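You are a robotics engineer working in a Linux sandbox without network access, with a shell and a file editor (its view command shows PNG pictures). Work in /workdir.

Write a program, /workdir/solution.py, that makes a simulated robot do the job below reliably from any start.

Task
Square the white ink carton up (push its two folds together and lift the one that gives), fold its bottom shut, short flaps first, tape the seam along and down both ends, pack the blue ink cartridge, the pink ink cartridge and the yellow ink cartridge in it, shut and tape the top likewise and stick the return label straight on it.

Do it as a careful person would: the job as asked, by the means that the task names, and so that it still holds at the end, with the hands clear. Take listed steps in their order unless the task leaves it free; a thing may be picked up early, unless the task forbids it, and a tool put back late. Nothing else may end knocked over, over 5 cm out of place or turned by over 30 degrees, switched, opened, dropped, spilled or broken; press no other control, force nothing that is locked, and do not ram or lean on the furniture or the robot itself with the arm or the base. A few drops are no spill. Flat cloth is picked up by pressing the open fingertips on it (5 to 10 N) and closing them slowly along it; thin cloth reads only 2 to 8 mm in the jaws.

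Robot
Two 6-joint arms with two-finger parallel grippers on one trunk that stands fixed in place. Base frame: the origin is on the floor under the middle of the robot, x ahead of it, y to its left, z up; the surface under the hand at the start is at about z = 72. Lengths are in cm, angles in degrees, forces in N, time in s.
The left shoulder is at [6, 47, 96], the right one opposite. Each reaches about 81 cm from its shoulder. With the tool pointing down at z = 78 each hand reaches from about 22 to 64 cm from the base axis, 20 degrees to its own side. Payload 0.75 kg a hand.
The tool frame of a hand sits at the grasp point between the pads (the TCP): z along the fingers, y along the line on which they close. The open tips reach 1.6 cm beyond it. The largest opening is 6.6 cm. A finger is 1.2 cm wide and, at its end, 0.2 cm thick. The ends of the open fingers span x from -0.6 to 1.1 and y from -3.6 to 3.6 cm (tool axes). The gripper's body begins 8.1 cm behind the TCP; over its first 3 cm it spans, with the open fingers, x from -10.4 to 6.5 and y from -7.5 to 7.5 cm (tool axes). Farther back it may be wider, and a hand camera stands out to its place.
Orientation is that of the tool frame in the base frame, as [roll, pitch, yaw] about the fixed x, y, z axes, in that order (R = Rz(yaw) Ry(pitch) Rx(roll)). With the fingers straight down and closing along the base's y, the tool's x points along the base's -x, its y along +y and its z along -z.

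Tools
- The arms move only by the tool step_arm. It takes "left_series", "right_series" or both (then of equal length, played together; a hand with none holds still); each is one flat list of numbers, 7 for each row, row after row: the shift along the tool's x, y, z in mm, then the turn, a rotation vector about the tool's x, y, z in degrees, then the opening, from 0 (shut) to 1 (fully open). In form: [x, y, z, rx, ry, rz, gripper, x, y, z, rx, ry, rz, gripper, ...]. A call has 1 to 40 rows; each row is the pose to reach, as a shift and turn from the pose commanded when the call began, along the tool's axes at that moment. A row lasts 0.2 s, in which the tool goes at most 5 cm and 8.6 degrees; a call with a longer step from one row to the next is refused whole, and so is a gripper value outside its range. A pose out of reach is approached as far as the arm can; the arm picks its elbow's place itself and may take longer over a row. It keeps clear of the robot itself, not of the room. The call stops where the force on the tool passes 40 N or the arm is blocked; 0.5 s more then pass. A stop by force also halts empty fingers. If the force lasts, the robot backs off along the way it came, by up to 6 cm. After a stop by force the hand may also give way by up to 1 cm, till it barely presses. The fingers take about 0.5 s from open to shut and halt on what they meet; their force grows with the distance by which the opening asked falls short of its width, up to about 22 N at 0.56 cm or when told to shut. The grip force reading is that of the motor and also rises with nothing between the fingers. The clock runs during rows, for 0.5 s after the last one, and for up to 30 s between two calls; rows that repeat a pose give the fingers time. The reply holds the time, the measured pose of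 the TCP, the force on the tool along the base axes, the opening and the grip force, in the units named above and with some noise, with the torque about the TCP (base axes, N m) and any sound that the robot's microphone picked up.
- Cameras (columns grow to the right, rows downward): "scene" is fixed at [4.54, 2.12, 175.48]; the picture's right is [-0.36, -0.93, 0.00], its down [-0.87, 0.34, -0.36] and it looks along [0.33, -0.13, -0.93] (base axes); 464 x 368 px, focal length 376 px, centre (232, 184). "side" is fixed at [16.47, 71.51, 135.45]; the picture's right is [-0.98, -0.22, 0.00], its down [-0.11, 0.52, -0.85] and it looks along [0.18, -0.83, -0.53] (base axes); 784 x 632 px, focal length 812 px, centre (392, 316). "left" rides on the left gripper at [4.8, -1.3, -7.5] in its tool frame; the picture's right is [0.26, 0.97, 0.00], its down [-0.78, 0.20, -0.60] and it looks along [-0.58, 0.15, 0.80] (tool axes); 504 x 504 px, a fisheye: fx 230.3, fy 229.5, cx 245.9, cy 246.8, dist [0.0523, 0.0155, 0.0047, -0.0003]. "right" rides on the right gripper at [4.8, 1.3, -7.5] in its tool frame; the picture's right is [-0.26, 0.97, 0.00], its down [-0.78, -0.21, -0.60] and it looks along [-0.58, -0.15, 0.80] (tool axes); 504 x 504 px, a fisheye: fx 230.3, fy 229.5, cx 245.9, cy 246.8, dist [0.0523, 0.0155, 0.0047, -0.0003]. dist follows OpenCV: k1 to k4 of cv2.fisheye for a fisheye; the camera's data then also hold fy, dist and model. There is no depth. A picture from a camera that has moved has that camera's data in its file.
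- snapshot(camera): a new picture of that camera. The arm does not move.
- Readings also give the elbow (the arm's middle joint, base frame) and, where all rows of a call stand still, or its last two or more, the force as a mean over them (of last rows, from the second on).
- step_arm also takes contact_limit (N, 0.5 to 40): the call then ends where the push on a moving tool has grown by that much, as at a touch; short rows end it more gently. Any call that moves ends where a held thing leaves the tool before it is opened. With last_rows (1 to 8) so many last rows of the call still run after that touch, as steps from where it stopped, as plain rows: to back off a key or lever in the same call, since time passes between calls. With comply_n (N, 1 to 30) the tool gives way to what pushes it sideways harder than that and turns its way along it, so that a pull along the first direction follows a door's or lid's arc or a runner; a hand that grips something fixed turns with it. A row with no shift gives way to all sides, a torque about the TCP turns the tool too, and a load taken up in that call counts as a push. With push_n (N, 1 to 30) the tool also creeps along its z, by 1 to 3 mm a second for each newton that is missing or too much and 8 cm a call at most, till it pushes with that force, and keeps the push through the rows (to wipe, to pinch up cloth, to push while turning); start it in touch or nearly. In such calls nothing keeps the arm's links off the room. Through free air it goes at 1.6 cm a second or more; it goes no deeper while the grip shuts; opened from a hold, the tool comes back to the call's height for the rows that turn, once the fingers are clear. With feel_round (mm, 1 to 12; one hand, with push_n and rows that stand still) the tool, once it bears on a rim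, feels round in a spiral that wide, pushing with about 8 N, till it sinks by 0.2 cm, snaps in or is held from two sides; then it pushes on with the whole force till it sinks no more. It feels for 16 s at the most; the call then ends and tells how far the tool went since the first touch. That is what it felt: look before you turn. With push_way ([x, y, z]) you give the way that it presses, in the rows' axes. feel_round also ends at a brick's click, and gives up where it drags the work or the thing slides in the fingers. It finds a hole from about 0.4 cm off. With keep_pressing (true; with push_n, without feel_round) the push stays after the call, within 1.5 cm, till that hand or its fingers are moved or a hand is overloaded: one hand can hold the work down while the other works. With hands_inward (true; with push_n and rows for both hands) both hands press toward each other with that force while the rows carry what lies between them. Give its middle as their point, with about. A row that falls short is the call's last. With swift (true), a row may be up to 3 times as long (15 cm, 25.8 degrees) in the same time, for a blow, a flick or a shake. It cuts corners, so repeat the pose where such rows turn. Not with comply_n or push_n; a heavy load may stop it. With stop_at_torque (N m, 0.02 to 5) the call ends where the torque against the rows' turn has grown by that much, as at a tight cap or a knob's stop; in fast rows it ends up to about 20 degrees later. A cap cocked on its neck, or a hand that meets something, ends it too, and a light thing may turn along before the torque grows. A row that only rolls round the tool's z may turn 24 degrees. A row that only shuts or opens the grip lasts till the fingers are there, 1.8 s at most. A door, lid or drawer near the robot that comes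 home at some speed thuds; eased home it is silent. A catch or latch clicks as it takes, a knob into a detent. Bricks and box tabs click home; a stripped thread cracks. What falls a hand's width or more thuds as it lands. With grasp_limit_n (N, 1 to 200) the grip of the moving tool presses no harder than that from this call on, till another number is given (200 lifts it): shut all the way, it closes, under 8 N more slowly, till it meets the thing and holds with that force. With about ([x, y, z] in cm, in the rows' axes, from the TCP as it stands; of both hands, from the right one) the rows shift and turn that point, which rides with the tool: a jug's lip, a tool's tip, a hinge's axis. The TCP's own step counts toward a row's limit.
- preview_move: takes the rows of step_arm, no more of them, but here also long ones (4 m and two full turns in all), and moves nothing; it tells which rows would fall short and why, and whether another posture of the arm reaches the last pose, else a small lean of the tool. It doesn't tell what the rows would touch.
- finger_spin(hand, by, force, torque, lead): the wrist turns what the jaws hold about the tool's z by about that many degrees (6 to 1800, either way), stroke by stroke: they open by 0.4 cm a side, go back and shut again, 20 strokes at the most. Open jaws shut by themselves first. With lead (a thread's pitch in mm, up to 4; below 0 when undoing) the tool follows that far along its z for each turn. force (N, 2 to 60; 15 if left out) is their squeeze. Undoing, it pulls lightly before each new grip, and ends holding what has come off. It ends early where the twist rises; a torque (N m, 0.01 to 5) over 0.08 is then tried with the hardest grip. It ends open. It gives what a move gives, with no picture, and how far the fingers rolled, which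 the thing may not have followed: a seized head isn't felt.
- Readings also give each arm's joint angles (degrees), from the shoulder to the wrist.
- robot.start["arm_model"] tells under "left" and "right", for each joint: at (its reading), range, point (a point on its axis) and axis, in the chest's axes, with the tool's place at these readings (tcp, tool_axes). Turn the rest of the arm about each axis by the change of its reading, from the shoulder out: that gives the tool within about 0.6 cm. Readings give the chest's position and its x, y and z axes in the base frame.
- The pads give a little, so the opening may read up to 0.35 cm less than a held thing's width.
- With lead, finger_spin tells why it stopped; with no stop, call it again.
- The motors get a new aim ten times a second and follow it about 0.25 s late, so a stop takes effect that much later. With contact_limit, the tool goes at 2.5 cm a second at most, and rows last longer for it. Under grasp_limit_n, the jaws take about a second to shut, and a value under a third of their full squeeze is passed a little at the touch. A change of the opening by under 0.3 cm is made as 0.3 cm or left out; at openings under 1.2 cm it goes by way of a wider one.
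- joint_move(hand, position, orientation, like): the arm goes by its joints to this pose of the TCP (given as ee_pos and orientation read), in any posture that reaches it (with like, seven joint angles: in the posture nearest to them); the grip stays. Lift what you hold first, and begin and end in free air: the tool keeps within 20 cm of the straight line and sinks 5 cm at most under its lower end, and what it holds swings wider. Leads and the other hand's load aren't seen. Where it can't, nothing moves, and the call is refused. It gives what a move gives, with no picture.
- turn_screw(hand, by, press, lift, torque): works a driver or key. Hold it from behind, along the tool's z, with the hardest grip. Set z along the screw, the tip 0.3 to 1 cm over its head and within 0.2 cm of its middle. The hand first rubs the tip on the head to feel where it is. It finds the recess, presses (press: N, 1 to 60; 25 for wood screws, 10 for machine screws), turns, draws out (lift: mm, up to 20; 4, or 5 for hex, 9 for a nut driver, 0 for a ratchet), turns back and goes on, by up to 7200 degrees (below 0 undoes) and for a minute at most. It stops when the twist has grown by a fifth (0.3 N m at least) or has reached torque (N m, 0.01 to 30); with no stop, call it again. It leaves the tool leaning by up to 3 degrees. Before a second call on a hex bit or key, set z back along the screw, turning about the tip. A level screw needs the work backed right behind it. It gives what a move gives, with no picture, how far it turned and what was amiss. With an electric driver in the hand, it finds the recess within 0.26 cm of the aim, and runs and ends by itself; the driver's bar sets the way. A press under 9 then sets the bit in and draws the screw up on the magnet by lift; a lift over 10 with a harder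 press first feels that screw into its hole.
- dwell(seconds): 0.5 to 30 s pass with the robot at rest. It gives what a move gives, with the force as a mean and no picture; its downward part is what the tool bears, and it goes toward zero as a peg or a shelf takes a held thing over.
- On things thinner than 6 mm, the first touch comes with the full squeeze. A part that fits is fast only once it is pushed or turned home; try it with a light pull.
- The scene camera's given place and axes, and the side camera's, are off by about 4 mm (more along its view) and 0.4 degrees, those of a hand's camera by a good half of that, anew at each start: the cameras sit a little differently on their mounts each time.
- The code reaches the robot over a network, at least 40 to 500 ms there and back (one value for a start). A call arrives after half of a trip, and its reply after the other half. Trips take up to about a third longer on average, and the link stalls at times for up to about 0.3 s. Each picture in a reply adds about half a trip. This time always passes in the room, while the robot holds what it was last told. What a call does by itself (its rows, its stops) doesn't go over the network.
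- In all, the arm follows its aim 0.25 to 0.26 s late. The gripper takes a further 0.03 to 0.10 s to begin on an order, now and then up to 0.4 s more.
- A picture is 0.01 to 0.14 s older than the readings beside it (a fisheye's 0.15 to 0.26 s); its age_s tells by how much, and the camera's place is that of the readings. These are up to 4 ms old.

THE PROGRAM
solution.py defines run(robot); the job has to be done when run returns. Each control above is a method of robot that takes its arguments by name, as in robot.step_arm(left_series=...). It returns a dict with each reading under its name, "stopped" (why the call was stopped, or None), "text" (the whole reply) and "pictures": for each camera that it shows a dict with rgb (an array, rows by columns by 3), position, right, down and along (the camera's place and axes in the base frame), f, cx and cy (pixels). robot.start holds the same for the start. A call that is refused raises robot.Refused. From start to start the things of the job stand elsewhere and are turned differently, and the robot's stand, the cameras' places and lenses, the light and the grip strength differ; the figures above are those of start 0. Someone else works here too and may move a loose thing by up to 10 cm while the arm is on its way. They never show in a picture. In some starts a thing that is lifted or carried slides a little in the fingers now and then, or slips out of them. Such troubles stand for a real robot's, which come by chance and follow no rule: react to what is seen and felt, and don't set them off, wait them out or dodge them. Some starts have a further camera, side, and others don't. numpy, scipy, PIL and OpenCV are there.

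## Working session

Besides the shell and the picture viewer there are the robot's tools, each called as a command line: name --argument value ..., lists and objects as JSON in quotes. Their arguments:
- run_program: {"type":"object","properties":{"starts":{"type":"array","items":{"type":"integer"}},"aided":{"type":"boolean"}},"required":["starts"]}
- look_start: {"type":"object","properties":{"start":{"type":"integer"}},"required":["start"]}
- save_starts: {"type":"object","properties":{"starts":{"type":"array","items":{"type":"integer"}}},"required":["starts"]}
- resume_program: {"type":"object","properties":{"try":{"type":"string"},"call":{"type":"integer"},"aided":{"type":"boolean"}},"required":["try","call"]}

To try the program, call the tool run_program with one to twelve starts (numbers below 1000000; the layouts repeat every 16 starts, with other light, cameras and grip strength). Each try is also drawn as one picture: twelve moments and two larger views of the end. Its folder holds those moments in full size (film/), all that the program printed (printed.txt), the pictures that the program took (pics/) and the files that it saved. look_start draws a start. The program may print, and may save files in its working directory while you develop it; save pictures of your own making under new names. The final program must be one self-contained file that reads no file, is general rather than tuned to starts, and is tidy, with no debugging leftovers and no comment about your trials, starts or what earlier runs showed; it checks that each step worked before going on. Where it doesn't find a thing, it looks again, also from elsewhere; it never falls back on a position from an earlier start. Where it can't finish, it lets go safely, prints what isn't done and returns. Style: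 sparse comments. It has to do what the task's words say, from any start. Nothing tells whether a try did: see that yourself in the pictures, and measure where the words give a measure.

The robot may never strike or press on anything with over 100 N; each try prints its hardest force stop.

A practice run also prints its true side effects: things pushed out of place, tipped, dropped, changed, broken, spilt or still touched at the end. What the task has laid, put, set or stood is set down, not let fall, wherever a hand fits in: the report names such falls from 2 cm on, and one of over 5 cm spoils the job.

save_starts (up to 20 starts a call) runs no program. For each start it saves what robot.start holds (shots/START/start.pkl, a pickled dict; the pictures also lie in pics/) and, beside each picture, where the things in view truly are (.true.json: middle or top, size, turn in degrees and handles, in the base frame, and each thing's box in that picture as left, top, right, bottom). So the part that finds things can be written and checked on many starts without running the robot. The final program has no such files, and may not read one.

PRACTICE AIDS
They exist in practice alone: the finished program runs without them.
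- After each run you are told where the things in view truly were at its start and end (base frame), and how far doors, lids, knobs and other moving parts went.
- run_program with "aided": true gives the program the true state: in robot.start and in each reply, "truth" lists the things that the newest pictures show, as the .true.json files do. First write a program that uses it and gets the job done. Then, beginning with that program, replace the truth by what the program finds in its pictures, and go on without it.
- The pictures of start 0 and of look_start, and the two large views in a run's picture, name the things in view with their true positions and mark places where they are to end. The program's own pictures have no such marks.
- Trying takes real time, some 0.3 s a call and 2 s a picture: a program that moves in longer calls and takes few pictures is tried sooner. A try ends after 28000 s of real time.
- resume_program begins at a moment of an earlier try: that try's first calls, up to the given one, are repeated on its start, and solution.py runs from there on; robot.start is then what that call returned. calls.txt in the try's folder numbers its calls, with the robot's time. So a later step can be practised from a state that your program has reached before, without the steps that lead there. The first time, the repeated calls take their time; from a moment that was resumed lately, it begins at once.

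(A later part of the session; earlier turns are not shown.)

```bash
cd /workdir; ls; ls dev | head -100; wc -l dev/lib.py dev/rig.py dev/calib.py dev/see.py dev/find.py dev/things.py dev/job.py dev/dbg.py
```

```text
__pycache__
dev
pics
runs
shots
solution.py
start0
v
a1.py
a2.py
a3.py
a4.py
a5.py
a6.py
a7.py
a8.py
a9.py
base0.py
calib.py
crop.py
dbg.py
e1.py
e10.py
e11.py
e12.py
e13.py
e14.py
e15.py
e16.py
e17.py
e18.py
e19.py
e2.py
e20.py
e21.py
e22.py
e23.py
e24.py
e25.py
e26.py
e27.py
e28.py
e29.py
e3.py
e30.py
e31.py
e32.py
e33.py
e34.py
e35.py
e36.py
e37.py
e38.py
e39.py
e3b.py
e4.py
e40.py
e41.py
e42.py
e43.py
e44.py
e45.py
e46.py
e47.py
e48.py
e49.py
e5.py
e50.py
e51.py
e52.py
e53.py
e54.py
e6.py
e7.py
e8.py
e9.py
env.py
explain.py
find.py
find0.py
go.sh
ik.py
job.py
job_073.py
job_077.py
job_078.py
job_mid.py
job_old.py
last.sh
lib.py
o.sh
ov.py
rig.py
rig0.py
rig1.py
rig_073.py
see.py
sheet.py
show.sh
things.py
truth.py
view.py
  169 dev/lib.py
  357 dev/rig.py
  121 dev/calib.py
   83 dev/see.py
  123 dev/find.py
  255 dev/things.py
  745 dev/job.py
  120 dev/dbg.py
 1973 total
```

```bash
cd /workdir; cat dev/job.py | head -420
```

```text
def on_flap(hinge, angle, radius, off=0.35, along=0.):
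    return apply(hinge, rot(Y, -angle) @ [off, along, radius])


def both(function):
    return {hand: function(hand) for hand in HANDS}


def series(stages):
    return both(lambda hand: [stage[hand] for stage in stages])


def clear_way(rig, flat):
    """Frames through which the flat carton can slide to where the hands can open it."""
    rim, finger = apply(inverse(flat.frame), box_points(flat.box(), 2)), box_points(span([-5, -32, 3], [-0.5, -26, 5]), 2)
    lack = lambda frame, points, room: max(0, room - min(clearance(apply(frame, points), box) for box in rig.boxes('carton')))
    frames = lambda x, y, yaw, first: [flat.frame, shifted(flat.frame, first * Y), placed(x, y, TABLE, yaw)]

    def dislike(x, y, yaw, first):
        A, B, C = frames(x, y, yaw, first)
        crowded = 3 * max(lack(blend(B, C, s), rim, 1.5) for s in np.linspace(0.15, 1, 6)) + lack(C, rim, 2.5) + lack(C, finger, 1)
        return crowded + (3 * abs(x - CLEAR[0]) + abs(y - CLEAR[1]) / 2 + abs(yaw - CLEAR[2]) / 3 + abs(first) / 2) / 4

    return frames(*min(itertools.product((48, 48.5, 49, 49.5), range(0, 11), range(-9, 7, 3), (0, 2, -2)), key=lambda place: dislike(*place)))


def draw(rig, flat, way):
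    """Slides the flat carton with a hand pressing on either end."""

    def path(hand, y, height):
        def pressing(*orientation):
            tool = lambda frame, z: frame @ tip_pose([-1, y, height + z], toward(*orientation))
            return {hand: [tool(way[0], 9), *[tool(frame, 0) for frame in way], tool(way[-1], 9)]}

        return pressing(*choose(rig, itertools.product(range(0, 360, 20), (5, 14), (0, 180)), pressing, rig.room('carton'), 0.5)[0])[hand]

    paths = {'left': path('left', 8, 0.8), 'right': path('right', -22.5, 1.1)}
    to = lambda *numbers: both(lambda hand: [paths[hand][k] for k in numbers])
    approach(rig, flat, 0.5, **paths)
    rig.go(**to(1), speed=1.2, hold=0)
    rig.go(**to(1), push=both(lambda hand: -5 * Z), hold=1)
    rig.go(**to(2, 3), speed=0.8, turn=2, hold=2)
    trace(rig, 'drawn')
    rig.go(**to(3), push=both(lambda hand: 0 * Z), hold=0)
    rig.go(**to(4), hold=0)
    rig.things['carton'] = Flat(*way[-1][:2, 3], heading(way[-1][:3, 0]))


def squeeze(rig, flat):
    """Pins the lower layer by its flap's jutting edge, pushes the right fold toward the left one and lifts it with a finger's pad."""
    level, shove = (0.72, 0.5, 0.95)[rig.count['squeezes'] % 3], 0.7

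    def lifter(lean, roll):
        places = [(2, 1.3, 12, 20), (2, 1.3, 2, 20), (2, 1.3, 0, 20), (2, -0.1, 0, 20), (10, -0.2, 0, 22), (24, -0.3, 0, 25), (45, -0.3, -0.4, 28),
                  (70, 0, -0.9, 28), (95, 0, -1.2, 28), (40, 3, 8, 25)]
        return {'right': [flat.frame @ tip_pose(flat.rise(skew) + [shove - 3.5, -11.1 - out, up - 0.65], rot(Y, -lean) @ toward(90, tilt, roll),
                                                TIP - 3.3 * sin(roll) * Y) for skew, out, up, tilt in places]}

    def pin(*orientation):
        places = [(-1, 10), (-1, 2.5), (-1, level), (shove, level), (shove + 0.4, 0.45), (-1, 10)]
        return {'left': [flat.frame @ tip_pose([x - LENGTH, -0.5, z], toward(*orientation)) for x, z in places]}

    option, cost = choose(rig, itertools.product((0, 10, 20), (90, -90)), lifter, rig.room('carton'), 1, dislike=lambda lean, roll: lean / 50)
    right = lifter(*option)['right']
    boxes = [*rig.room('carton'), span([shove - LENGTH, -12, 0], [LENGTH, 13, 16], flat.frame), *hand_boxes(right[3]), *hand_boxes(right[8])]
    option, more = choose(rig, itertools.product(range(-20, 11, 5), (44, 45, 46, 47), (90, -90)), pin, boxes, spared=3, margin=1,
                          dislike=lambda azimuth, tilt, roll: abs(azimuth) / 50)
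    left = pin(*option)['left']
    if max(cost, more) > 1.6 and max(np.divide(gap(flat.frame, (way := clear_way(rig, flat))[-1]), [1, 4])) > 1:
        return draw(rig, flat, way)
    rig.swing(left=left, right=right, grip={'left': 0, 'right': 1})
    confirm(rig, flat)
    rig.count['squeezes'] += 1
    rig.go(left=left[1], right=right[1], speed=1.5)
    rig.learn(*HANDS)
    rig.go(left=left[2:4], speed=0.5, hold=0)
    rig.go(left=left[4], speed=0.1, push={'left': -10 * Z}, hold=1)
    trace(rig, 'pinned', 'side scene left')
    rig.go(right=right[2:4], speed=0.5, hold=0)
    rig.go(right=right[3], push={'right': 3 * flat.frame[:3, 1]}, hold=1)
    trace(rig, 'touch')
    rig.go(right=right[4:6], speed=0.5, hold=0)
    trace(rig, 'a24', 'side scene')
    rig.go(right=right[6:9], push={'right': flat.frame[:3, 1]}, speed=0.8, hold=8)
    trace(rig, 'a95', 'side scene')
    rig.go(right=[right[7], right[6], right[9]], push={'right': 0 * Z}, speed=1.2, hold=0)
    rig.go(left=left[5], push={'left': 0 * Z}, speed=1.5, hold=0)
    rig.things['carton'] = flat.at([*flat.numbers[:3], 38])


def stand(rig, flat):
    """Tips the half open carton over its far end by its upper flap, lifts it and stands it on that end."""
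    depth, edge = 3, flat.frame @ pose(LENGTH * X)
    pinch = flat.rise() * [0, 0.5, 1] + [depth - 2 * LENGTH, 0, -0.15]
    tipped = lambda pitch: apply(edge, rot(Y, pitch) @ pinch)

    def stages(slant, dip, roll, turn):
        tool = lambda p, pitch, frame=edge: tip_pose(p, frame[:3, :3] @ rot(Y, pitch) @ toward(slant, 90, roll))
        end = placed(SPOT[0], -6, TABLE + 2 * LENGTH - depth, turn)
        outside, down = tipped(0) - (depth + 0.5) * edge[:3, 0], apply(end, [5.3, 0, 0.3])
        return {'right': [tool(outside + 9 * Z, dip), tool(outside + 0.5 * Z, dip), tool(tipped(0), dip), tool(tipped(0.6 * dip), dip), tool(tipped(dip + 2), dip),
                          tool(tipped(dip) * [1, 1, 0] - 2 * X + (down[2] + 1) * Z, dip + 12),
                          tool((tipped(dip) + down) / 2 * [1, 1, 0] - X + (down[2] + 5) * Z, 62, blend(edge, end, 0.5)),
                          tool(down + 4 * Z, 90, end), tool(down, 90, end), tool(down + 6 * Z, 90, end)]}

    option, _ = choose(rig, itertools.product(range(0, 36, 5), (18, 22, 26, 30), (90, -90), range(-20, 21, 10)), stages, rig.room('carton'), 0.9,
                       dislike=lambda slant, dip, roll, turn: (slant / 40)**4 + dip / 50 + abs(turn) / 50)
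    path = stages(*option)['right']
    approach(rig, flat, 0.9, right=path)
    rig.go(right=path[1:3], speed=1, hold=1)
    trace(rig, 'astride', 'side scene')
    rig.go(right=path[3], speed=0.6, grip={'right': 0.3}, ease=True, hold=0)
    rig.go(right=path[4], speed=0.6, grip={'right': 0}, ease=True)
    trace(rig, 'pinched', 'side scene')
    rig.go(right=path[5:8], speed=1.5, turn=4)
    rig.learn('right')
    trace(rig, 'hang', 'side scene')
    rig.go(right=path[8], speed=0.5, hold=1)
    trace(rig, 'down')
    rig.jaws(right=0.4)
    rig.go(right=path[9], hold=0)
    rig.things['carton'] = Carton('down', SPOT[0], -6, 90 + option[3], 45)


def bite(diagonal, skew):
    """Half a corner's angle, and how far from it the fingertips bear: a sharp one would jam if taken deep."""
    half = (skew if diagonal > 0 else 180 - skew) / 2
    return half, np.interp(half, [27, 45], [1.4, 3.3])


def corner_opening(diagonal, skew):
    half, reach = bite(diagonal, skew)
    return reach * sin(half) / 3.3


def corner_grips(frame, diagonal, skew, depth, tilt, slant=0, roll=0, back=0.):
    """Both hands with their open jaws astride opposite upright edges, so far below the frame."""
    half, reach = bite(diagonal, skew)
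    edge = placed(*HALF[0] * X + diagonal * HALF[1] * rot(Z, skew) @ X - depth * Z, diagonal * half)
    point = [CARD / 2 / sin(half) - reach * cos(half) * cos(slant), reach * sin(half)**2 / cos(half) * sin(slant), 0]
    grip = edge @ tip_pose(point + (back + 0.55 * cos(tilt)) * rot(Z, slant) @ X, toward(180 + slant, tilt, roll))
    return both(lambda hand: frame @ FACING[hand] @ grip)


def diagonal_heading(diagonal, skew=90):
    return heading(HALF[0] * X + diagonal * HALF[1] * rot(Z, skew) @ X)


def overbend(rig, carton):
    """Pushes two upright edges toward each other, past square, so that the walls spring back to square."""
    diagonal = 1 if carton.skew < 100 else -1
    angle = 55 if diagonal < 0 else 138 + 4 * (carton.skew > 70)
    skews = [*np.linspace(carton.skew, angle, 5), (angle + 90) / 2, 90 - 4 * diagonal]
    line = placed(*carton.frame[:3, 3], carton.yaw + diagonal_heading(diagonal, carton.skew))
    end = placed(*SPOT + [-1, 1], line[2, 3], np.clip(heading(line[:3, 0]) % 360, 68, 116))

    def stages(tilt, slant):
        def grips(skew, part, back=0):
            frame = blend(line, end, min(1, part / 4)) @ pose(R=rot(Z, -diagonal_heading(diagonal, skew)))
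            return corner_grips(frame, diagonal, skew, 4.5, tilt, slant, back=back)

        return series([grips(carton.skew, 0, 6), *map(grips, skews, range(7)), grips(skews[-1], 7, 5)])

    option, cost = choose(rig, itertools.product((45, 55, 65, 75), range(-30, 31, 10)), stages, rig.room('carton'), 0.8,
                          dislike=lambda tilt, slant: abs(slant) / 20 + (tilt < 50))
    if cost > 6:
        return carry(rig, carton, [*SPOT, 95 - diagonal_heading(diagonal, carton.skew)])
    path = stages(*option)
    opening = lambda skew, more=0.: both(lambda hand: min(1, corner_opening(diagonal, skew) + more))
    approach(rig, carton, opening(carton.skew, 0.4)['left'], **path)
    rig.go(**both(lambda hand: path[hand][1]), speed=1, hold=1)
    rig.learn(*HANDS)
    rig.jaws(**opening(carton.skew, 0.03), wait=1)
    trace(rig, 'astride')
    for k, skew in enumerate(skews[1:], 2):
        went = rig.go(**both(lambda hand: path[hand][k]), grip=opening(skew), ease=True, speed=0.6, turn=3, hold=18 * (k == 5))
        trace(rig, 'skew%d' % skew, '')
        if not went:
            break
    rig.jaws(left=1, right=1, wait=1)
    rig.go(**both(lambda hand: path[hand][-1]), hold=0)
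    rig.things['carton'] = carton.at([*end[:2, 3], heading(end[:3, 0]) - diagonal_heading(diagonal), 90])


def squared(carton):
    return 78 < carton.skew < 103


def square_up(rig):
    carton = find(rig, rig.things['carton'], Flat(*SPOT, 0, 35))
    if isinstance(carton, Carton):
        return squared(carton) or overbend(rig, carton)
    return stand(rig, carton) if carton.skew > 24 else squeeze(rig, carton)


def flip(rig, carton):
    """Turns the carton over about a diagonal, clamped between both hands."""
    depth, line = 4.75, carton.yaw + diagonal_heading(-1, carton.skew)
    start = carton.frame @ pose(-depth * Z)

    def frames(x, y, sense, way):
        turned = lambda part, z: pose([x, y, z], rot(rot(Z, way) @ X, 180 * sense * part) @ rot(Z, way - line) @ start[:3, :3])
        return [turned(0, start[2, 3]), *[turned(part, np.interp(part, [0, 0.6, 1], [90.5, 91.5, 80])) for part in np.linspace(0, 1, 9)], turned(1, 77.3)]

    def stages(tilt, *place):
        tilts = [tilt, *(90 + (tilt - 90) * np.cos(np.linspace(0, math.pi, 9))), 180 - tilt]
        grips = lambda frame, tilt, back=0: corner_grips(frame, -1, carton.skew, 0, tilt, roll=180, back=back)
        way = frames(*place)
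        return series([grips(start, tilt, 6), grips(start, tilt), *map(grips, way, tilts), grips(way[-1], tilts[-1], 4)])

    option, _ = choose(rig, itertools.product((55, 62, 70), (40, 43), (-7, -4, -1), (1, -1), (80, 90, 100)), stages, rig.room('carton'), 0.7,
                       dislike=lambda tilt, x, y, sense, way: (70 - tilt) / 30 + abs(y + 4) / 20 + (100 - way) / 100)
    path = stages(*option)
    part = lambda first, last: both(lambda hand: path[hand][first:last])
    clamp = lambda way, force: {'left': -force * rot(Z, way) @ X, 'right': force * rot(Z, way) @ X}
    approach(rig, carton, 0.7, **path)
    rig.go(**part(1, 2), speed=1, hold=0)
    rig.go(**part(1, 2), push=clamp(line, 10), hold=1)
    rig.go(**part(2, 3), push=clamp(option[-1], 11), speed=1.2, turn=3, hold=1)
    trace(rig, 'clamped')
    rig.go(**part(3, 4), speed=1, hold=1)
    trace(rig, 'up', 'side scene')
    rig.go(**part(4, 12), speed=1.5, turn=5, hold=1)
    trace(rig, 'over', 'side scene')
    rig.go(**part(12, 13), speed=0.6, hold=1)
    trace(rig, 'down')
    rig.go(**part(12, 13), push=clamp(0, 0), hold=1)
    rig.go(**part(13, 14), speed=1.5, hold=0)
    end = frames(*option[1:])[-1]
    rig.things['carton'] = Carton('up', *end[:2, 3], heading(end[:3, 0]), 180 - carton.skew)


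def turn_over(rig):
    carton = find(rig, rig.things['carton'], Carton('down', *SPOT, 120, 90, 90, 90, 90, 90))
    return carton.way == 'up' or flip(rig, carton)


def astray(carton, place=WORKING, slack=1.):
    return np.linalg.norm(carton.middle - place[:2]) > 2 * slack or abs(carton.yaw - place[2]) > 6 * slack


def carry(rig, carton, place):
    """Lifts the open carton by a long flap and sets it down at a place; sliding would skew it."""

    def plan(hand):
        def stages(side, along, lean, roll, turn):
            pinch = inverse(carton.frame) @ carton.hinge(HANDS[side], 'long') @ tip_pose([0, along, FLAP - 3], toward(90, lean, roll))
            tool = lambda s, z: placed(*carton.middle + s * (place[:2] - carton.middle), carton.frame[2, 3] + z, carton.yaw + s * turn) @ pinch
            return {hand: [tool(0, 6), tool(0, 0), *[tool(s, 2) for s in np.linspace(0, 1, 6)], tool(1, 0), tool(1, 5)]}

        turns = wrap(place[2] - carton.yaw, 180) * np.array([1, 0.5])
        option, cost = choose(rig, itertools.product((0, 1), (0, -3, 3), range(-24, 25, 8), (0, 180), [*turns, turns[0] - 180 * np.sign(turns[0])]), stages,
                              rig.room('carton'), 0.7, dislike=lambda side, along, lean, roll, turn: abs(along) / 10 + abs(lean) / 80 + 2 * (turn == turns[1] != 0))
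        return cost, hand, stages(*option)[hand], option[-1]

    _, hand, path, turn = min(map(plan, HANDS))
    approach(rig, carton, 0.7, **{hand: path})
    rig.go(**{hand: path[1]}, speed=1.2, hold=1)
    rig.jaws(**{hand: 0})
    rig.go(**{hand: path[2:-2]}, speed=1.2, turn=4, hold=1)
    trace(rig, 'carried', '')
    rig.go(**{hand: path[-2]}, speed=0.5, hold=1)
    rig.jaws(**{hand: 0.4})
    rig.go(**{hand: path[-1]}, hold=0)
    rig.things['carton'] = carton.at([*place[:2], carton.yaw + turn])


def steer(rig, carton, place=WORKING):
    """Turns and slides the carton toward a place by its edges."""
    turn = place[2] - carton.yaw

    def stages(diagonal, part, tilt, slant):
        end = carton.at([*place[:2], carton.yaw + part * turn]).frame
        grips = lambda frame, back=0: corner_grips(frame, diagonal, carton.skew, 2.5, tilt, slant, back=back)
        return series([grips(carton.frame, 4), *[grips(blend(carton.frame, end, s)) for s in np.linspace(0, 1, 4)], grips(end, 4)])

    tilts = (60, 70) if min(carton.bent.values()) < -20 else (40, 50, 60)
    option, _ = choose(rig, itertools.product((1, -1), np.linspace(0, 1, 21), tilts, (0, -20, 20)), stages, rig.room('carton'), 0.7,
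                       dislike=lambda diagonal, part, tilt, slant: abs(turn) * (1 - part) / 5 + abs(slant) / 80)
    path = stages(*option)
    approach(rig, carton, corner_opening(option[0], carton.skew), **path)
    rig.go(**both(lambda hand: path[hand][1]), speed=1, hold=1)
    rig.go(**both(lambda hand: path[hand][2:-1]), speed=1.2, turn=3, hold=1)
    trace(rig, 'steered', '')
    rig.go(**both(lambda hand: path[hand][-1]), grip=both(lambda hand: 1), hold=1)
    rig.things['carton'] = carton.at([*place[:2], carton.yaw + option[1] * turn])


def fingertip(rig, hand, points, boxes, allowed, spared=2.4):
    """Poses that lead shut fingertips along some points."""
    shifts = np.array([pose(point) for point in points])

    def along(*orientation):
        return {hand: shifts @ tip_pose([0, 0, 0], toward(*orientation))}

    option, _ = choose(rig, [o for o in ORIENTATIONS if allowed(toward(*o)[:, 2])], along, boxes, spared=spared,
                       dislike=lambda azimuth, tilt, roll: tilt / 200)
    return list(along(*option)[hand])


def splay(rig, carton, kind):
    """Bends a pair of flaps outward to make room for the hand."""
    angle = {'long': 75, 'short': 90}[kind]

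    def path(hand):
        points = [on_flap(carton.hinge(hand, kind), a, 6, -0.4) for a in np.linspace(35, -angle, 5)]
        boxes = [*rig.room('carton'), carton.beyond(hand, kind), carton.box(flaps=False), *carton.flaps(OTHER[kind])]
        return fingertip(rig, hand, [points[0] + 5 * Z, *points, points[-1] + 4 * Z, points[-1] + 10 * Z], boxes, lambda z: z[2] < -0.85)

    paths = both(path)
    approach(rig, carton, 0, **paths)
    rig.go(**both(lambda hand: paths[hand][1:-2]), speed=1.2)
    rig.wait(6)
    rig.go(**both(lambda hand: paths[hand][-2:]), speed=1.5)
    carton.bend(**{kind: -0.5 * angle})
    trace(rig, 'splayed')


def pinch(rig, carton, kind, hands):
    """Holds the empty carton by upright flaps, lest it slide; held at both ends it is square."""

    def path(hand):
        def stages(along, lean, roll):
            return {hand: [carton.hinge(hand, kind) @ tip_pose([0, along, FLAP + z], toward(90, lean, roll)) for z in (2.5, -3)]}

        option, _ = choose(rig, itertools.product((0, -2, 2), range(-32, 33, 8), (0, 180)), stages,
                           [*rig.room('carton'), *carton.flaps(OTHER[kind]), carton.beyond(hand, kind)], 0.8,
                           dislike=lambda along, lean, roll: abs(along) / 10 + abs(lean) / 80)
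        return stages(*option)[hand]

    paths = {hand: path(hand) for hand in hands}
    approach(rig, carton, 0.8, **paths)
    rig.go(**{hand: paths[hand][1] for hand in hands}, speed=1.2, hold=1)
    rig.jaws(**{hand: 0 for hand in hands})
    trace(rig, 'pinched')


def let_go(rig, hand):
    rig.jaws(**{hand: 0.5}, wait=2)
    rig.go(**{hand: shifted(rig.arms[hand].goal, 5 * Z)}, hold=0)


def fold(rig, carton, kind, hands, angle):
    """Pushes flaps over with the fingertips, which stay on them."""

    def path(hand):
        hinge, start = carton.hinge(hand, kind), min(0, carton.bent[hand, kind])
        along = (3.2 if hand == 'left' else -3.2) * (len(hands) - 1)
        arc = zip(np.linspace(start - 10, angle, 6), np.linspace(6, 5, 6))
        points = [on_flap(hinge, a, r, along=along) for a, r in ((start - 30, 11), (start - 25, 8), *arc)]
        boxes = [*rig.room('carton'), *([carton.box(flaps=False)] if kind == 'long' else carton.walls() + carton.flaps('long'))]
        boxes += [carton.beyond(hand, kind)] if len(hands) > 1 else hand_boxes(rig.arms[OTHER[hand]].goal)
        return fingertip(rig, hand, points, boxes, lambda z: z @ hinge[:3, 0] < (0.47 if start < -20 else 0.2) * z[2])

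    paths = {hand: path(hand) for hand in hands}
    rig.swing(**paths, grip={hand: 0 for hand in hands})
    rig.learn(*hands)
    if len(hands) > 1:
        confirm(rig, carton)
    rig.go(**{hand: paths[hand][1:5] for hand in hands}, speed=1.2, hold=0)
    trace(rig, 'half', '')
    rig.go(**{hand: paths[hand][5:] for hand in hands}, speed=1.2)
    trace(rig, 'folded', 'side scene')
    carton.bent.update({(hand, kind): 50 for hand in hands})


def withdraw(rig, carton, kind, hands):
    """Lets folded flaps come up gently."""
    path = lambda hand: [tip_pose(on_flap(carton.hinge(hand, kind), a, r), rig.arms[hand].goal[:3, :3]) for a, r in ((60, 6), (35, 7.5), (20, 11))]
    rig.go(**{hand: path(hand) for hand in hands}, push={hand: 0 * Z for hand in hands}, speed=1.5, hold=0)


def crease(rig, carton, hand):
    """Pinches a folded short flap against its wall, so that it stays down; gives the hand's way out."""
    hinge = carton.hinge(hand, 'short')

    def stages(azimuth, tilt, along):
        places = ((2.2, 9, 10), (2.2, -2.7, 0), (0.5, -2.7, 0), (1.1, -1, 0), (1.1, 9.5, 10))
        return {hand: [hinge @ tip_pose([-inside, along, z], toward(azimuth, tilt + more)) for inside, z, more in places]}

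    options = itertools.product([side + turn for side in (90, -90) for turn in (-20, -10, 0, 10, 20)], (0, 8, 16), (-2, -1, 0, 1, 2))
    option, _ = choose(rig, options, stages, [*rig.room('carton'), *carton.flaps('long'), *hand_boxes(rig.arms[OTHER[hand]].goal)], 1,
                       dislike=lambda azimuth, tilt, along: abs(abs(azimuth) - 90) / 100 + abs(along) / 20)
    above, astride, shut, loose, clear = stages(*option)[hand]
    withdraw(rig, carton, 'short', [hand])
    rig.swing(**{hand: [above, astride, shut]}, grip={hand: 1})
    rig.learn(hand)
    rig.go(**{hand: astride}, speed=1.2, push={hand: -4 * Z}, hold=1)
    rig.go(**{hand: shut}, speed=0.3, grip={hand: 0.26}, ease=True)
    trace(rig, 'creased', 'side scene')
    rig.wait(5)
    rig.go(**{hand: loose}, speed=0.8, grip={hand: 0.45}, push={hand: 0 * Z}, hold=1)
    carton.bent[hand, 'short'] = 95
    return {hand: clear}


def shut_short(rig, carton):
    """Folds and creases the bottom's short flaps in turn, while the other hand backs the carton."""
    if carton.bent['left', 'short'] < 20:
        pinch(rig, carton, 'short', HANDS)
        let_go(rig, 'left')
    fold(rig, carton, 'short', ['left'], 102)
    away = crease(rig, carton, 'left')
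    let_go(rig, 'right')
    fold(rig, carton, 'short', ['right'], 102)
    rig.go(**away, **crease(rig, carton, 'right'), hold=0)
    trace(rig, 'sprung')


def shut(rig, carton):
    """Folds the long flaps. The cartridges bar creasing the top's right short flap, so it is held down till a long one traps it."""
    if carton.way == 'up':
        fold(rig, carton, 'short', HANDS, 104)
        rig.go(**crease(rig, carton, 'left'), hold=0)
        rig.save('creased')
    else:
        pinch(rig, carton, 'long', ['right'])
    fold(rig, carton, 'long', ['left'], 92)
```

```bash
cd /workdir; sed -n 420,760p dev/job.py
```

```text
    fold(rig, carton, 'long', ['left'], 92)
    rig.go(left=rig.left.goal, push={'left': -8 * Z}, hold=1)
    trace(rig, 'pressed')
    if carton.way == 'down':
        rig.jaws(right=0.5, wait=2)
    rig.go(right=shifted(rig.right.goal, (99 - rig.right.tip[2]).clip(0, 10) * Z), hold=0)
    fold(rig, carton, 'long', ['right'], 95)
    rig.wait(6)
    withdraw(rig, carton, 'long', HANDS)
    carton.bend(short=88, long=52)
    trace(rig, 'shut', 'side scene')


def close(rig):
    carton = find(rig, rig.things['carton'])
    if min(carton.bent.values()) > 35:
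        return True
    creased = min(carton.bent[hand, 'short'] for hand in HANDS) > 80
    if carton.way == 'down' and max(carton.bent.values()) < 20 and not squared(carton):
        return overbend(rig, carton)
    if astray(carton, FOLDING, 1.3):
        return (carry if carton.way == 'down' else steer)(rig, carton, FOLDING)
    rig.things['carton'] = carton = carton.at([*carton.numbers[:3], 90])
    return shut(rig, carton) if creased or carton.way == 'up' else shut_short(rig, carton)


def check_hold(rig, width):
    if abs(rig.right.opening - width) > 0.8:
        raise Again(f'the {rig.held} is not in the hand')


def pack(rig, carton, cartridge, slot):
    """Stands a cartridge across the carton, clear of the right short flap's swing."""
    arm = rig.right
    place = carton.frame @ pose([slot, 0, (0.35 if abs(slot) < 2.2 else 0.8) + CARTRIDGE[2] - RIM['up']])

    def stages(side, tilt, lean, shift, turned):
        grip = tip_pose([0, shift, 0.6], toward(side, tilt))
        pick, put = cartridge.frame @ pose(R=rot(Y, lean)) @ grip, place @ pose(R=rot(Z, turned)) @ grip
        return {'right': [shifted(pick, 9 * Z), pick, shifted(put, 17 * Z), put]}

    option, _ = choose(rig, itertools.product((90, -90), range(-15, 21, 5), (0, -8, 8), (0, -1, 1), (0, 180)), stages,
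                       rig.room('carton', cartridge.name, *packed(rig)) + carton.cover(), 0.65, spared=0, margin=1,
                       dislike=lambda side, tilt, lean, shift, turned: abs(tilt) / 100 + abs(lean) / 20 + abs(shift) / 5)
    over, pick, above, put = path = stages(*option)['right']
    approach(rig, cartridge, 0.8, 'right', right=path)
    rig.go(right=pick, speed=1.2)
    rig.jaws(right=0, options={'grasp_limit_n': 14})
    rig.held, arm.cargo = cartridge.name, apply(inverse(pick), box_points(cartridge.box(), 3))
    trace(rig, 'gripped')
    rig.go(right=over, speed=1.5)
    check_hold(rig, 2.9)
    rig.swing(right=[above, put])
    rig.go(right=shifted(put, 7 * Z), speed=2)
    rig.learn('right')
    check_hold(rig, 2.9)
    rig.go(right=put, speed=1)
    trace(rig, 'put', 'scene side')
    rig.things[rig.held] = cartridge.at([*place[:2, 3], carton.yaw])
    rig.held, arm.cargo = None, NOTHING
    rig.jaws(right=0.56)
    rig.go(right=above, speed=2, options={'grasp_limit_n': 200})


def packed(rig):
    inside = lambda thing: (np.abs(apply(inverse(rig.things['carton'].frame), thing.frame[:3, 3])[:2]) < HALF).all()
    return [name for name in CARTRIDGES if inside(rig.things[name])]


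def fill(rig):
    carton = find(rig, rig.things['carton'])
    left_out = [rig.things[name] for name in CARTRIDGES if name not in packed(rig)]
    upright = [kind for kind in ('long', 'short') if max(carton.bent[hand, kind] for hand in HANDS) > -20]
    if not left_out:
        return all([rig.things.pop(name) for name in CARTRIDGES])
    if astray(carton, FOLDING, 1 if len(upright) == 2 else 2.5):
        return steer(rig, carton, FOLDING)
    if upright:
        return splay(rig, carton, upright[0])
    cartridge = min(left_out, key=lambda thing: thing.numbers[0])
    return pack(rig, carton, cartridge if cartridge.view is carton.view else find(rig, cartridge), 6 - 4 * len(left_out))


GUN_GRIP = pose([-19, 3.3, -0.9], np.diag([1., -1, -1]))
GUN_BODY = span([-16.3, -1.2, -2.9], [1.2, 11.3, 2.9])


def gun_path(rig, gun):
    """From lying to hanging: the head stays down while the handle, rising, tips in the jaws."""

    def stages(yaw, back):
        grip = gun.frame @ GUN_GRIP @ pose(R=rot(Z, yaw))
        rise = lambda angle: shifted(grip, 19 * sin(angle) * Z + (19 - back) * (1 - cos(angle)) * gun.frame[:3, 0])
        inward = unit((SHOULDER['right'] - grip[:3, 3]) * [1, 1, 0])
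        return {'right': [grip @ pose(-10 * Z), *map(rise, (0, 23, 46)), shifted(rise(46), 9 * Z + back / 3 * inward)]}

    option, _ = choose(rig, itertools.product(range(-10, 11, 2), (0, 10, 20)), stages, rig.room('gun'), 0.7,
                       dislike=lambda yaw, back: abs(yaw) / 10 + back / 100)
    return stages(*option)['right']


def take_gun(rig, gun):
    arm, path = rig.right, gun_path(rig, gun)
    approach(rig, gun, 0.8, 'right', right=path)
    rig.go(right=path[1], speed=1.2)
    rig.jaws(right=0, options={'grasp_limit_n': 12})
    rig.held, rig.home = 'gun', rig.home or gun
    arm.load, arm.load_at = 2.5, TIP
    rig.go(right=path[2:4], speed=1.2, hold=1)
    rig.jaws(right=0, wait=1, options={'grasp_limit_n': 200})
    arm.load, arm.load_at = 5, np.array([5, -1.5, 4])
    rig.go(right=path[4], speed=1.2)


def return_gun(rig):
    arm, path = rig.right, gun_path(rig, rig.home)[::-1]
    rig.swing(right=path)
    rig.go(right=path[1:-1], speed=1)
    rig.held, rig.things['gun'] = None, rig.home
    arm.load, arm.cargo, arm.point = 0, NOTHING, TIP
    rig.jaws(right=0.8)
    rig.go(right=path[-1], speed=2, hold=1)


class Seam:
    """Leads the gun's roller: x along the seam from the right end, z above the shut flaps."""

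    def __init__(self, rig, carton):
        self.rig, self.frame = rig, shifted(carton.frame, 0.52 * Z)
        self.look(46, 34, 20)

    def look(self, *droops):
        arm = self.rig.right
        check_hold(self.rig, 2.1)
        self.hold, self.droop = see_held_gun(self.rig, *droops)
        arm.point, arm.load_at, arm.cargo = self.hold[:3, 3], apply(self.hold, [-12, 5, 0]), apply(self.hold, box_points(GUN_BODY, 3))
        self.at, goal = (apply(inverse(self.frame) @ tool, arm.point) for tool in (arm.at, arm.goal))
        self.lag = goal - self.at

    def pose(self, place, lean):
        return self.frame @ pose(place, rot(Y, lean) @ np.column_stack([-Z, -X, Y])) @ inverse(self.hold)

    def roll(self, x, z, lean, push=0 * Z, via=(), sideways=9.):
        """Goes one step with the gun as it now sits in the jaws; tells whether tape was heard to run."""
        goal = np.array([x, self.at[1] - np.clip(self.at[1], -sideways, sideways), z])
        pressed = push.any() & (np.arange(3) == np.abs(push).argmax())
        lead = np.where(pressed, self.at - goal, self.lag).clip(-1, 1)
        way = [self.pose(lead + [x, 0, z], lean) for x, z, lean in via] + [self.pose(lead + goal, lean)]
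        self.rig.go(right=way, push={'right': self.frame[:3, :3] @ push}, speed=0.6, hold=2)
        self.look(self.droop)
        seam_report(self, (x, z, lean), push)
        return self.rig.heard('rip') > 0

    def hover(self, x, z, lean, via=()):
        for _ in range(3):
            self.roll(x, z, lean, via=via)
            if np.linalg.norm(self.at - [x, 0, z]) < 0.45:
                break
            via = ()


def tape(rig, carton, gun):
    """The left hand holds the flaps down, first astride the seam and then beside it, while the right one runs the gun."""
    top = shifted(carton.frame, 0.52 * Z)
    middle = lambda z: top @ tip_pose([5, 0, z], toward(180, 40))
    approach(rig, carton, 1, left=[middle(9), middle(0)])
    rig.go(left=middle(0.2), speed=1, hold=1)
    rig.go(left=middle(0.2), push={'left': -14 * Z}, hold=1)
    trace(rig, 'held', 'side scene')
    take_gun(rig, gun)
    rig.save('gun')
    run_gun(rig, carton)
    return_gun(rig)


def run_gun(rig, carton):
    top, end = shifted(carton.frame, 0.52 * Z), HALF[0] + CARD / 2 + ROLLER
    middle = lambda z: top @ tip_pose([5, 0, z], toward(180, 40))
    side = lambda z: top @ tip_pose([4, -5.6, z], toward(123, 40, -90))
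    seam = Seam(rig, carton)
    carton.bend(short=90, long=90)
    rig.swing(right=[seam.pose([x, 0, z], lean) for x, z, lean in ((-end - 3, 6, -15), (-end, -5, -15), (0, ROLLER, 15), (end, 0, 54), (end, -5, 56))], speed=2.5)
    rig.learn('right')
    seam.look(seam.droop)
    seam.hover(-end - 1, -5.2, -15)
    for force in (3, 4, 5, 6, 7, 8):
        if seam.roll(-end, seam.at[2], -15, force * X, sideways=0):
            break
    for z in (-3.8, -2.3, -0.8):
        seam.roll(-end, z, -15, force * X + Z, sideways=0.4)
    trace(rig, 'leg', 'side scene')
    seam.hover(-10.6, 1.9, -8, via=[(-end - 0.6, -0.4, -15), (-end - 0.3, 2, -12)])
    rig.save('top')
    seam.roll(-10.6, ROLLER, -8, -6 * Z, sideways=0)
    for x in np.linspace(-10.6, 10.4, 8)[1:]:
        seam.roll(x, ROLLER, np.interp(x, [-10, 10], [-8, 28]), X - 6 * Z, sideways=1)
        if -5 < x < -2:
            rig.go(left=middle(4), push={'left': 0 * Z}, hold=0)
            rig.go(left=[side(3), side(0.2)], grip={'left': 0}, ease=True, speed=1.5, hold=1)
            rig.go(left=side(0.2), push={'left': -14 * Z}, hold=1)
    rig.save('end')
    seam.hover(end + 0.8, -1.5, 56, via=[(10.8, 1.9, 32), (end + 0.6, 1, 56)])
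    for force in (3, 4, 5):
        if seam.roll(end, seam.at[2], 56, -force * X, sideways=0):
            break
    for z in (-2.8, -4.1, -5.4):
        seam.roll(end, z, 56, -force * X - Z, sideways=0.4)
    trace(rig, 'leg', 'side scene')
    rig.save('leg')
    for lean in (46, 38, 30, 22):
        seam.roll(end, seam.at[2], lean, -4 * X, sideways=0)
        if rig.heard('snap'):
            break
    rig.go(right=[seam.pose([end + 3, 0, -5], 40), seam.pose([end + 3.5, 0, 6], 40)], push={'right': 0 * Z}, speed=1.5, hold=1)
    rig.go(left=side(9), push={'left': 0 * Z}, hold=1)
    trace(rig, 'taped', 'side scene')


def bare(carton, xs, ys):
    """How much of some places on the shut carton shows no tape."""
    places = apply(carton.frame, np.dstack(np.meshgrid(xs, ys, 0.52)))
    return carton.view.camera.sample(places, carton.view.pale).mean()


def seal(rig):
    carton = find(rig, rig.things['carton'])
    print('  bare', bare(carton, np.linspace(-10, 10, 21), [-0.8, 0.8]))
    if carton.marks and bare(carton, np.linspace(-10, 10, 21), [-0.8, 0.8]) < 0.4:
        return True
    gun = rig.things['gun']
    return steer(rig, carton) if astray(carton) else tape(rig, carton, gun if gun.view is carton.view else find(rig, gun))


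HANGING = 10.3


def stick(rig, carton, label):
    """Peels the label off by its free end, lands the other end first and lays it down from there."""
    place = carton.frame @ placed(0, -2.8, 0.52, 180)

    def picking(roll, dip):
        pinch = label.frame @ tip_pose([1.1 - LABEL[0], 0, 0], toward(0, 90 - dip, roll))
        raised = shifted(pinch, label.frame[:3, :3] @ [-3, 0, 9])
        return {'left': [shifted(pinch, -5 * label.frame[:3, 0]), pinch, pinch @ pose(-2 * Z), raised, shifted(raised, 7 * Z),
                         laying(roll, 38, 7), laying(roll, 7)]}

    def laying(roll, angle, above=0.):
        return place @ tip_pose([LABEL[0] - HANGING * cos(angle), 0, HANGING * sin(angle) + above], toward(0, 65, roll))

    (roll, dip), _ = choose(rig, itertools.product((90, -90), (15, 20, 25, 30)), picking, rig.room('label', 'carton'), 0.4,
                            dislike=lambda roll, dip: abs(dip - 22) / 50)
    path = picking(roll, dip)['left']
    approach(rig, label, 0.45, left=path)
    rig.go(left=path[1], speed=1, hold=1)
    rig.jaws(left=0)
    trace(rig, 'pinched', 'side scene')
    rig.go(left=path[2:5], speed=1, hold=0)
    rig.go(left=path[5], speed=2, hold=0)
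    rig.go(left=laying(roll, 38, 2), speed=1)
    rig.learn('left')
    trace(rig, 'over', 'side scene')
    rig.go(left=[laying(roll, 38, -0.6), *[laying(roll, angle) for angle in (28, 20, 12)]], speed=0.5, hold=1)
    trace(rig, 'laid', 'side scene')

    def pressing(tilt, turn):
        return {'right': [place @ tip_pose([x, 0, z], toward(180, tilt, turn)) for x, z in ((5, 6), (5, 0), (-5, 0))]}

    option, _ = choose(rig, itertools.product((10, 20, 30, 40), (0, 180)), pressing, rig.room('carton'), 0.6)
    over = lambda x, z: place @ tip_pose([x, 0, z], toward(180, *option))

    def dab(x):
        rig.go(right=[over(x, 1.2), over(x, 0)], push={'right': 0 * Z}, speed=0.8, hold=0)
        rig.go(right=over(x, 0), push={'right': -6 * Z}, hold=1)

    rig.swing(right=pressing(*option)['right'], grip={'right': 0.65})
    rig.learn('right')
    for x in (5, 3.5, 2, 0.5):
        dab(x)
        if x > 1:
            rig.go(right=over(x, 1.2), push={'right': 0 * Z}, hold=0)
    rig.go(left=laying(roll, 7), speed=0.6, hold=0)
    rig.jaws(left=0.25)
    rig.go(left=shifted(laying(roll, 7), place[:3, :3] @ [-3, 0, 0.8]), speed=0.5, hold=0)
    rig.go(left=shifted(laying(roll, 7), place[:3, :3] @ [-10, 0, 7]), speed=1.5, hold=0)
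    trace(rig, 'let go', 'side scene')
    for x in (0.5, -1, -2.4, -3.8, -5.1):
        if x < 0:
            dab(x)
        rig.go(right=over(x, 1.2), push={'right': 0 * Z}, hold=0)
    rig.go(right=over(-5, 9), hold=0)
    trace(rig, 'labelled', 'side scene')


def label_it(rig):
    carton, label = find(rig, rig.things['carton']), rig.things['label']
    print('  bare', bare(carton, np.linspace(-4, 4, 9), [-1, 0]))
    if bare(carton, np.linspace(-4, 4, 9), [-1, 0]) > 0.7 and label.view is not carton.view:
        return True
    return steer(rig, carton) if astray(carton, slack=2) else stick(rig, carton, label if label.view is carton.view else find(rig, label))


def recover(rig):
    """Eases off, lets go of what is left between the fingers and rises."""
    for arm in rig.arms.values():
        arm.load, arm.cargo, arm.point = 0, NOTHING, TIP
    rig.go(**both(lambda hand: rig.arms[hand].aim), push=both(lambda hand: 0 * Z), grip={'right': 0.8} if rig.held else None, options={'grasp_limit_n': 200})
    rig.held = None
    rig.go(**both(lambda hand: shifted(rig.arms[hand].goal, np.clip(100 - rig.arms[hand].tip[2], 0, 6) * Z)), hold=0)


def persist(rig, step, rounds):
    """Each round of a step begins with a look, and either finds the step done or takes it further."""
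    for _ in range(rounds):
        try:
            if step(rig):
                return
        except Again as why:
            print(f'Again: {why}.')
            recover(rig)
        rig.save('round')
    raise Failed('it does not work out')


STEPS = [('find the things', survey, 1), ('square the carton up', square_up, 14), ('fold its bottom shut', close, 9), ('tape its bottom', seal, 7),
         ('turn it over', turn_over, 5), ('pack the cartridges', fill, 16), ('fold its top shut', close, 7), ('tape its top', seal, 7),
         ('stick the label on', label_it, 6)]
```

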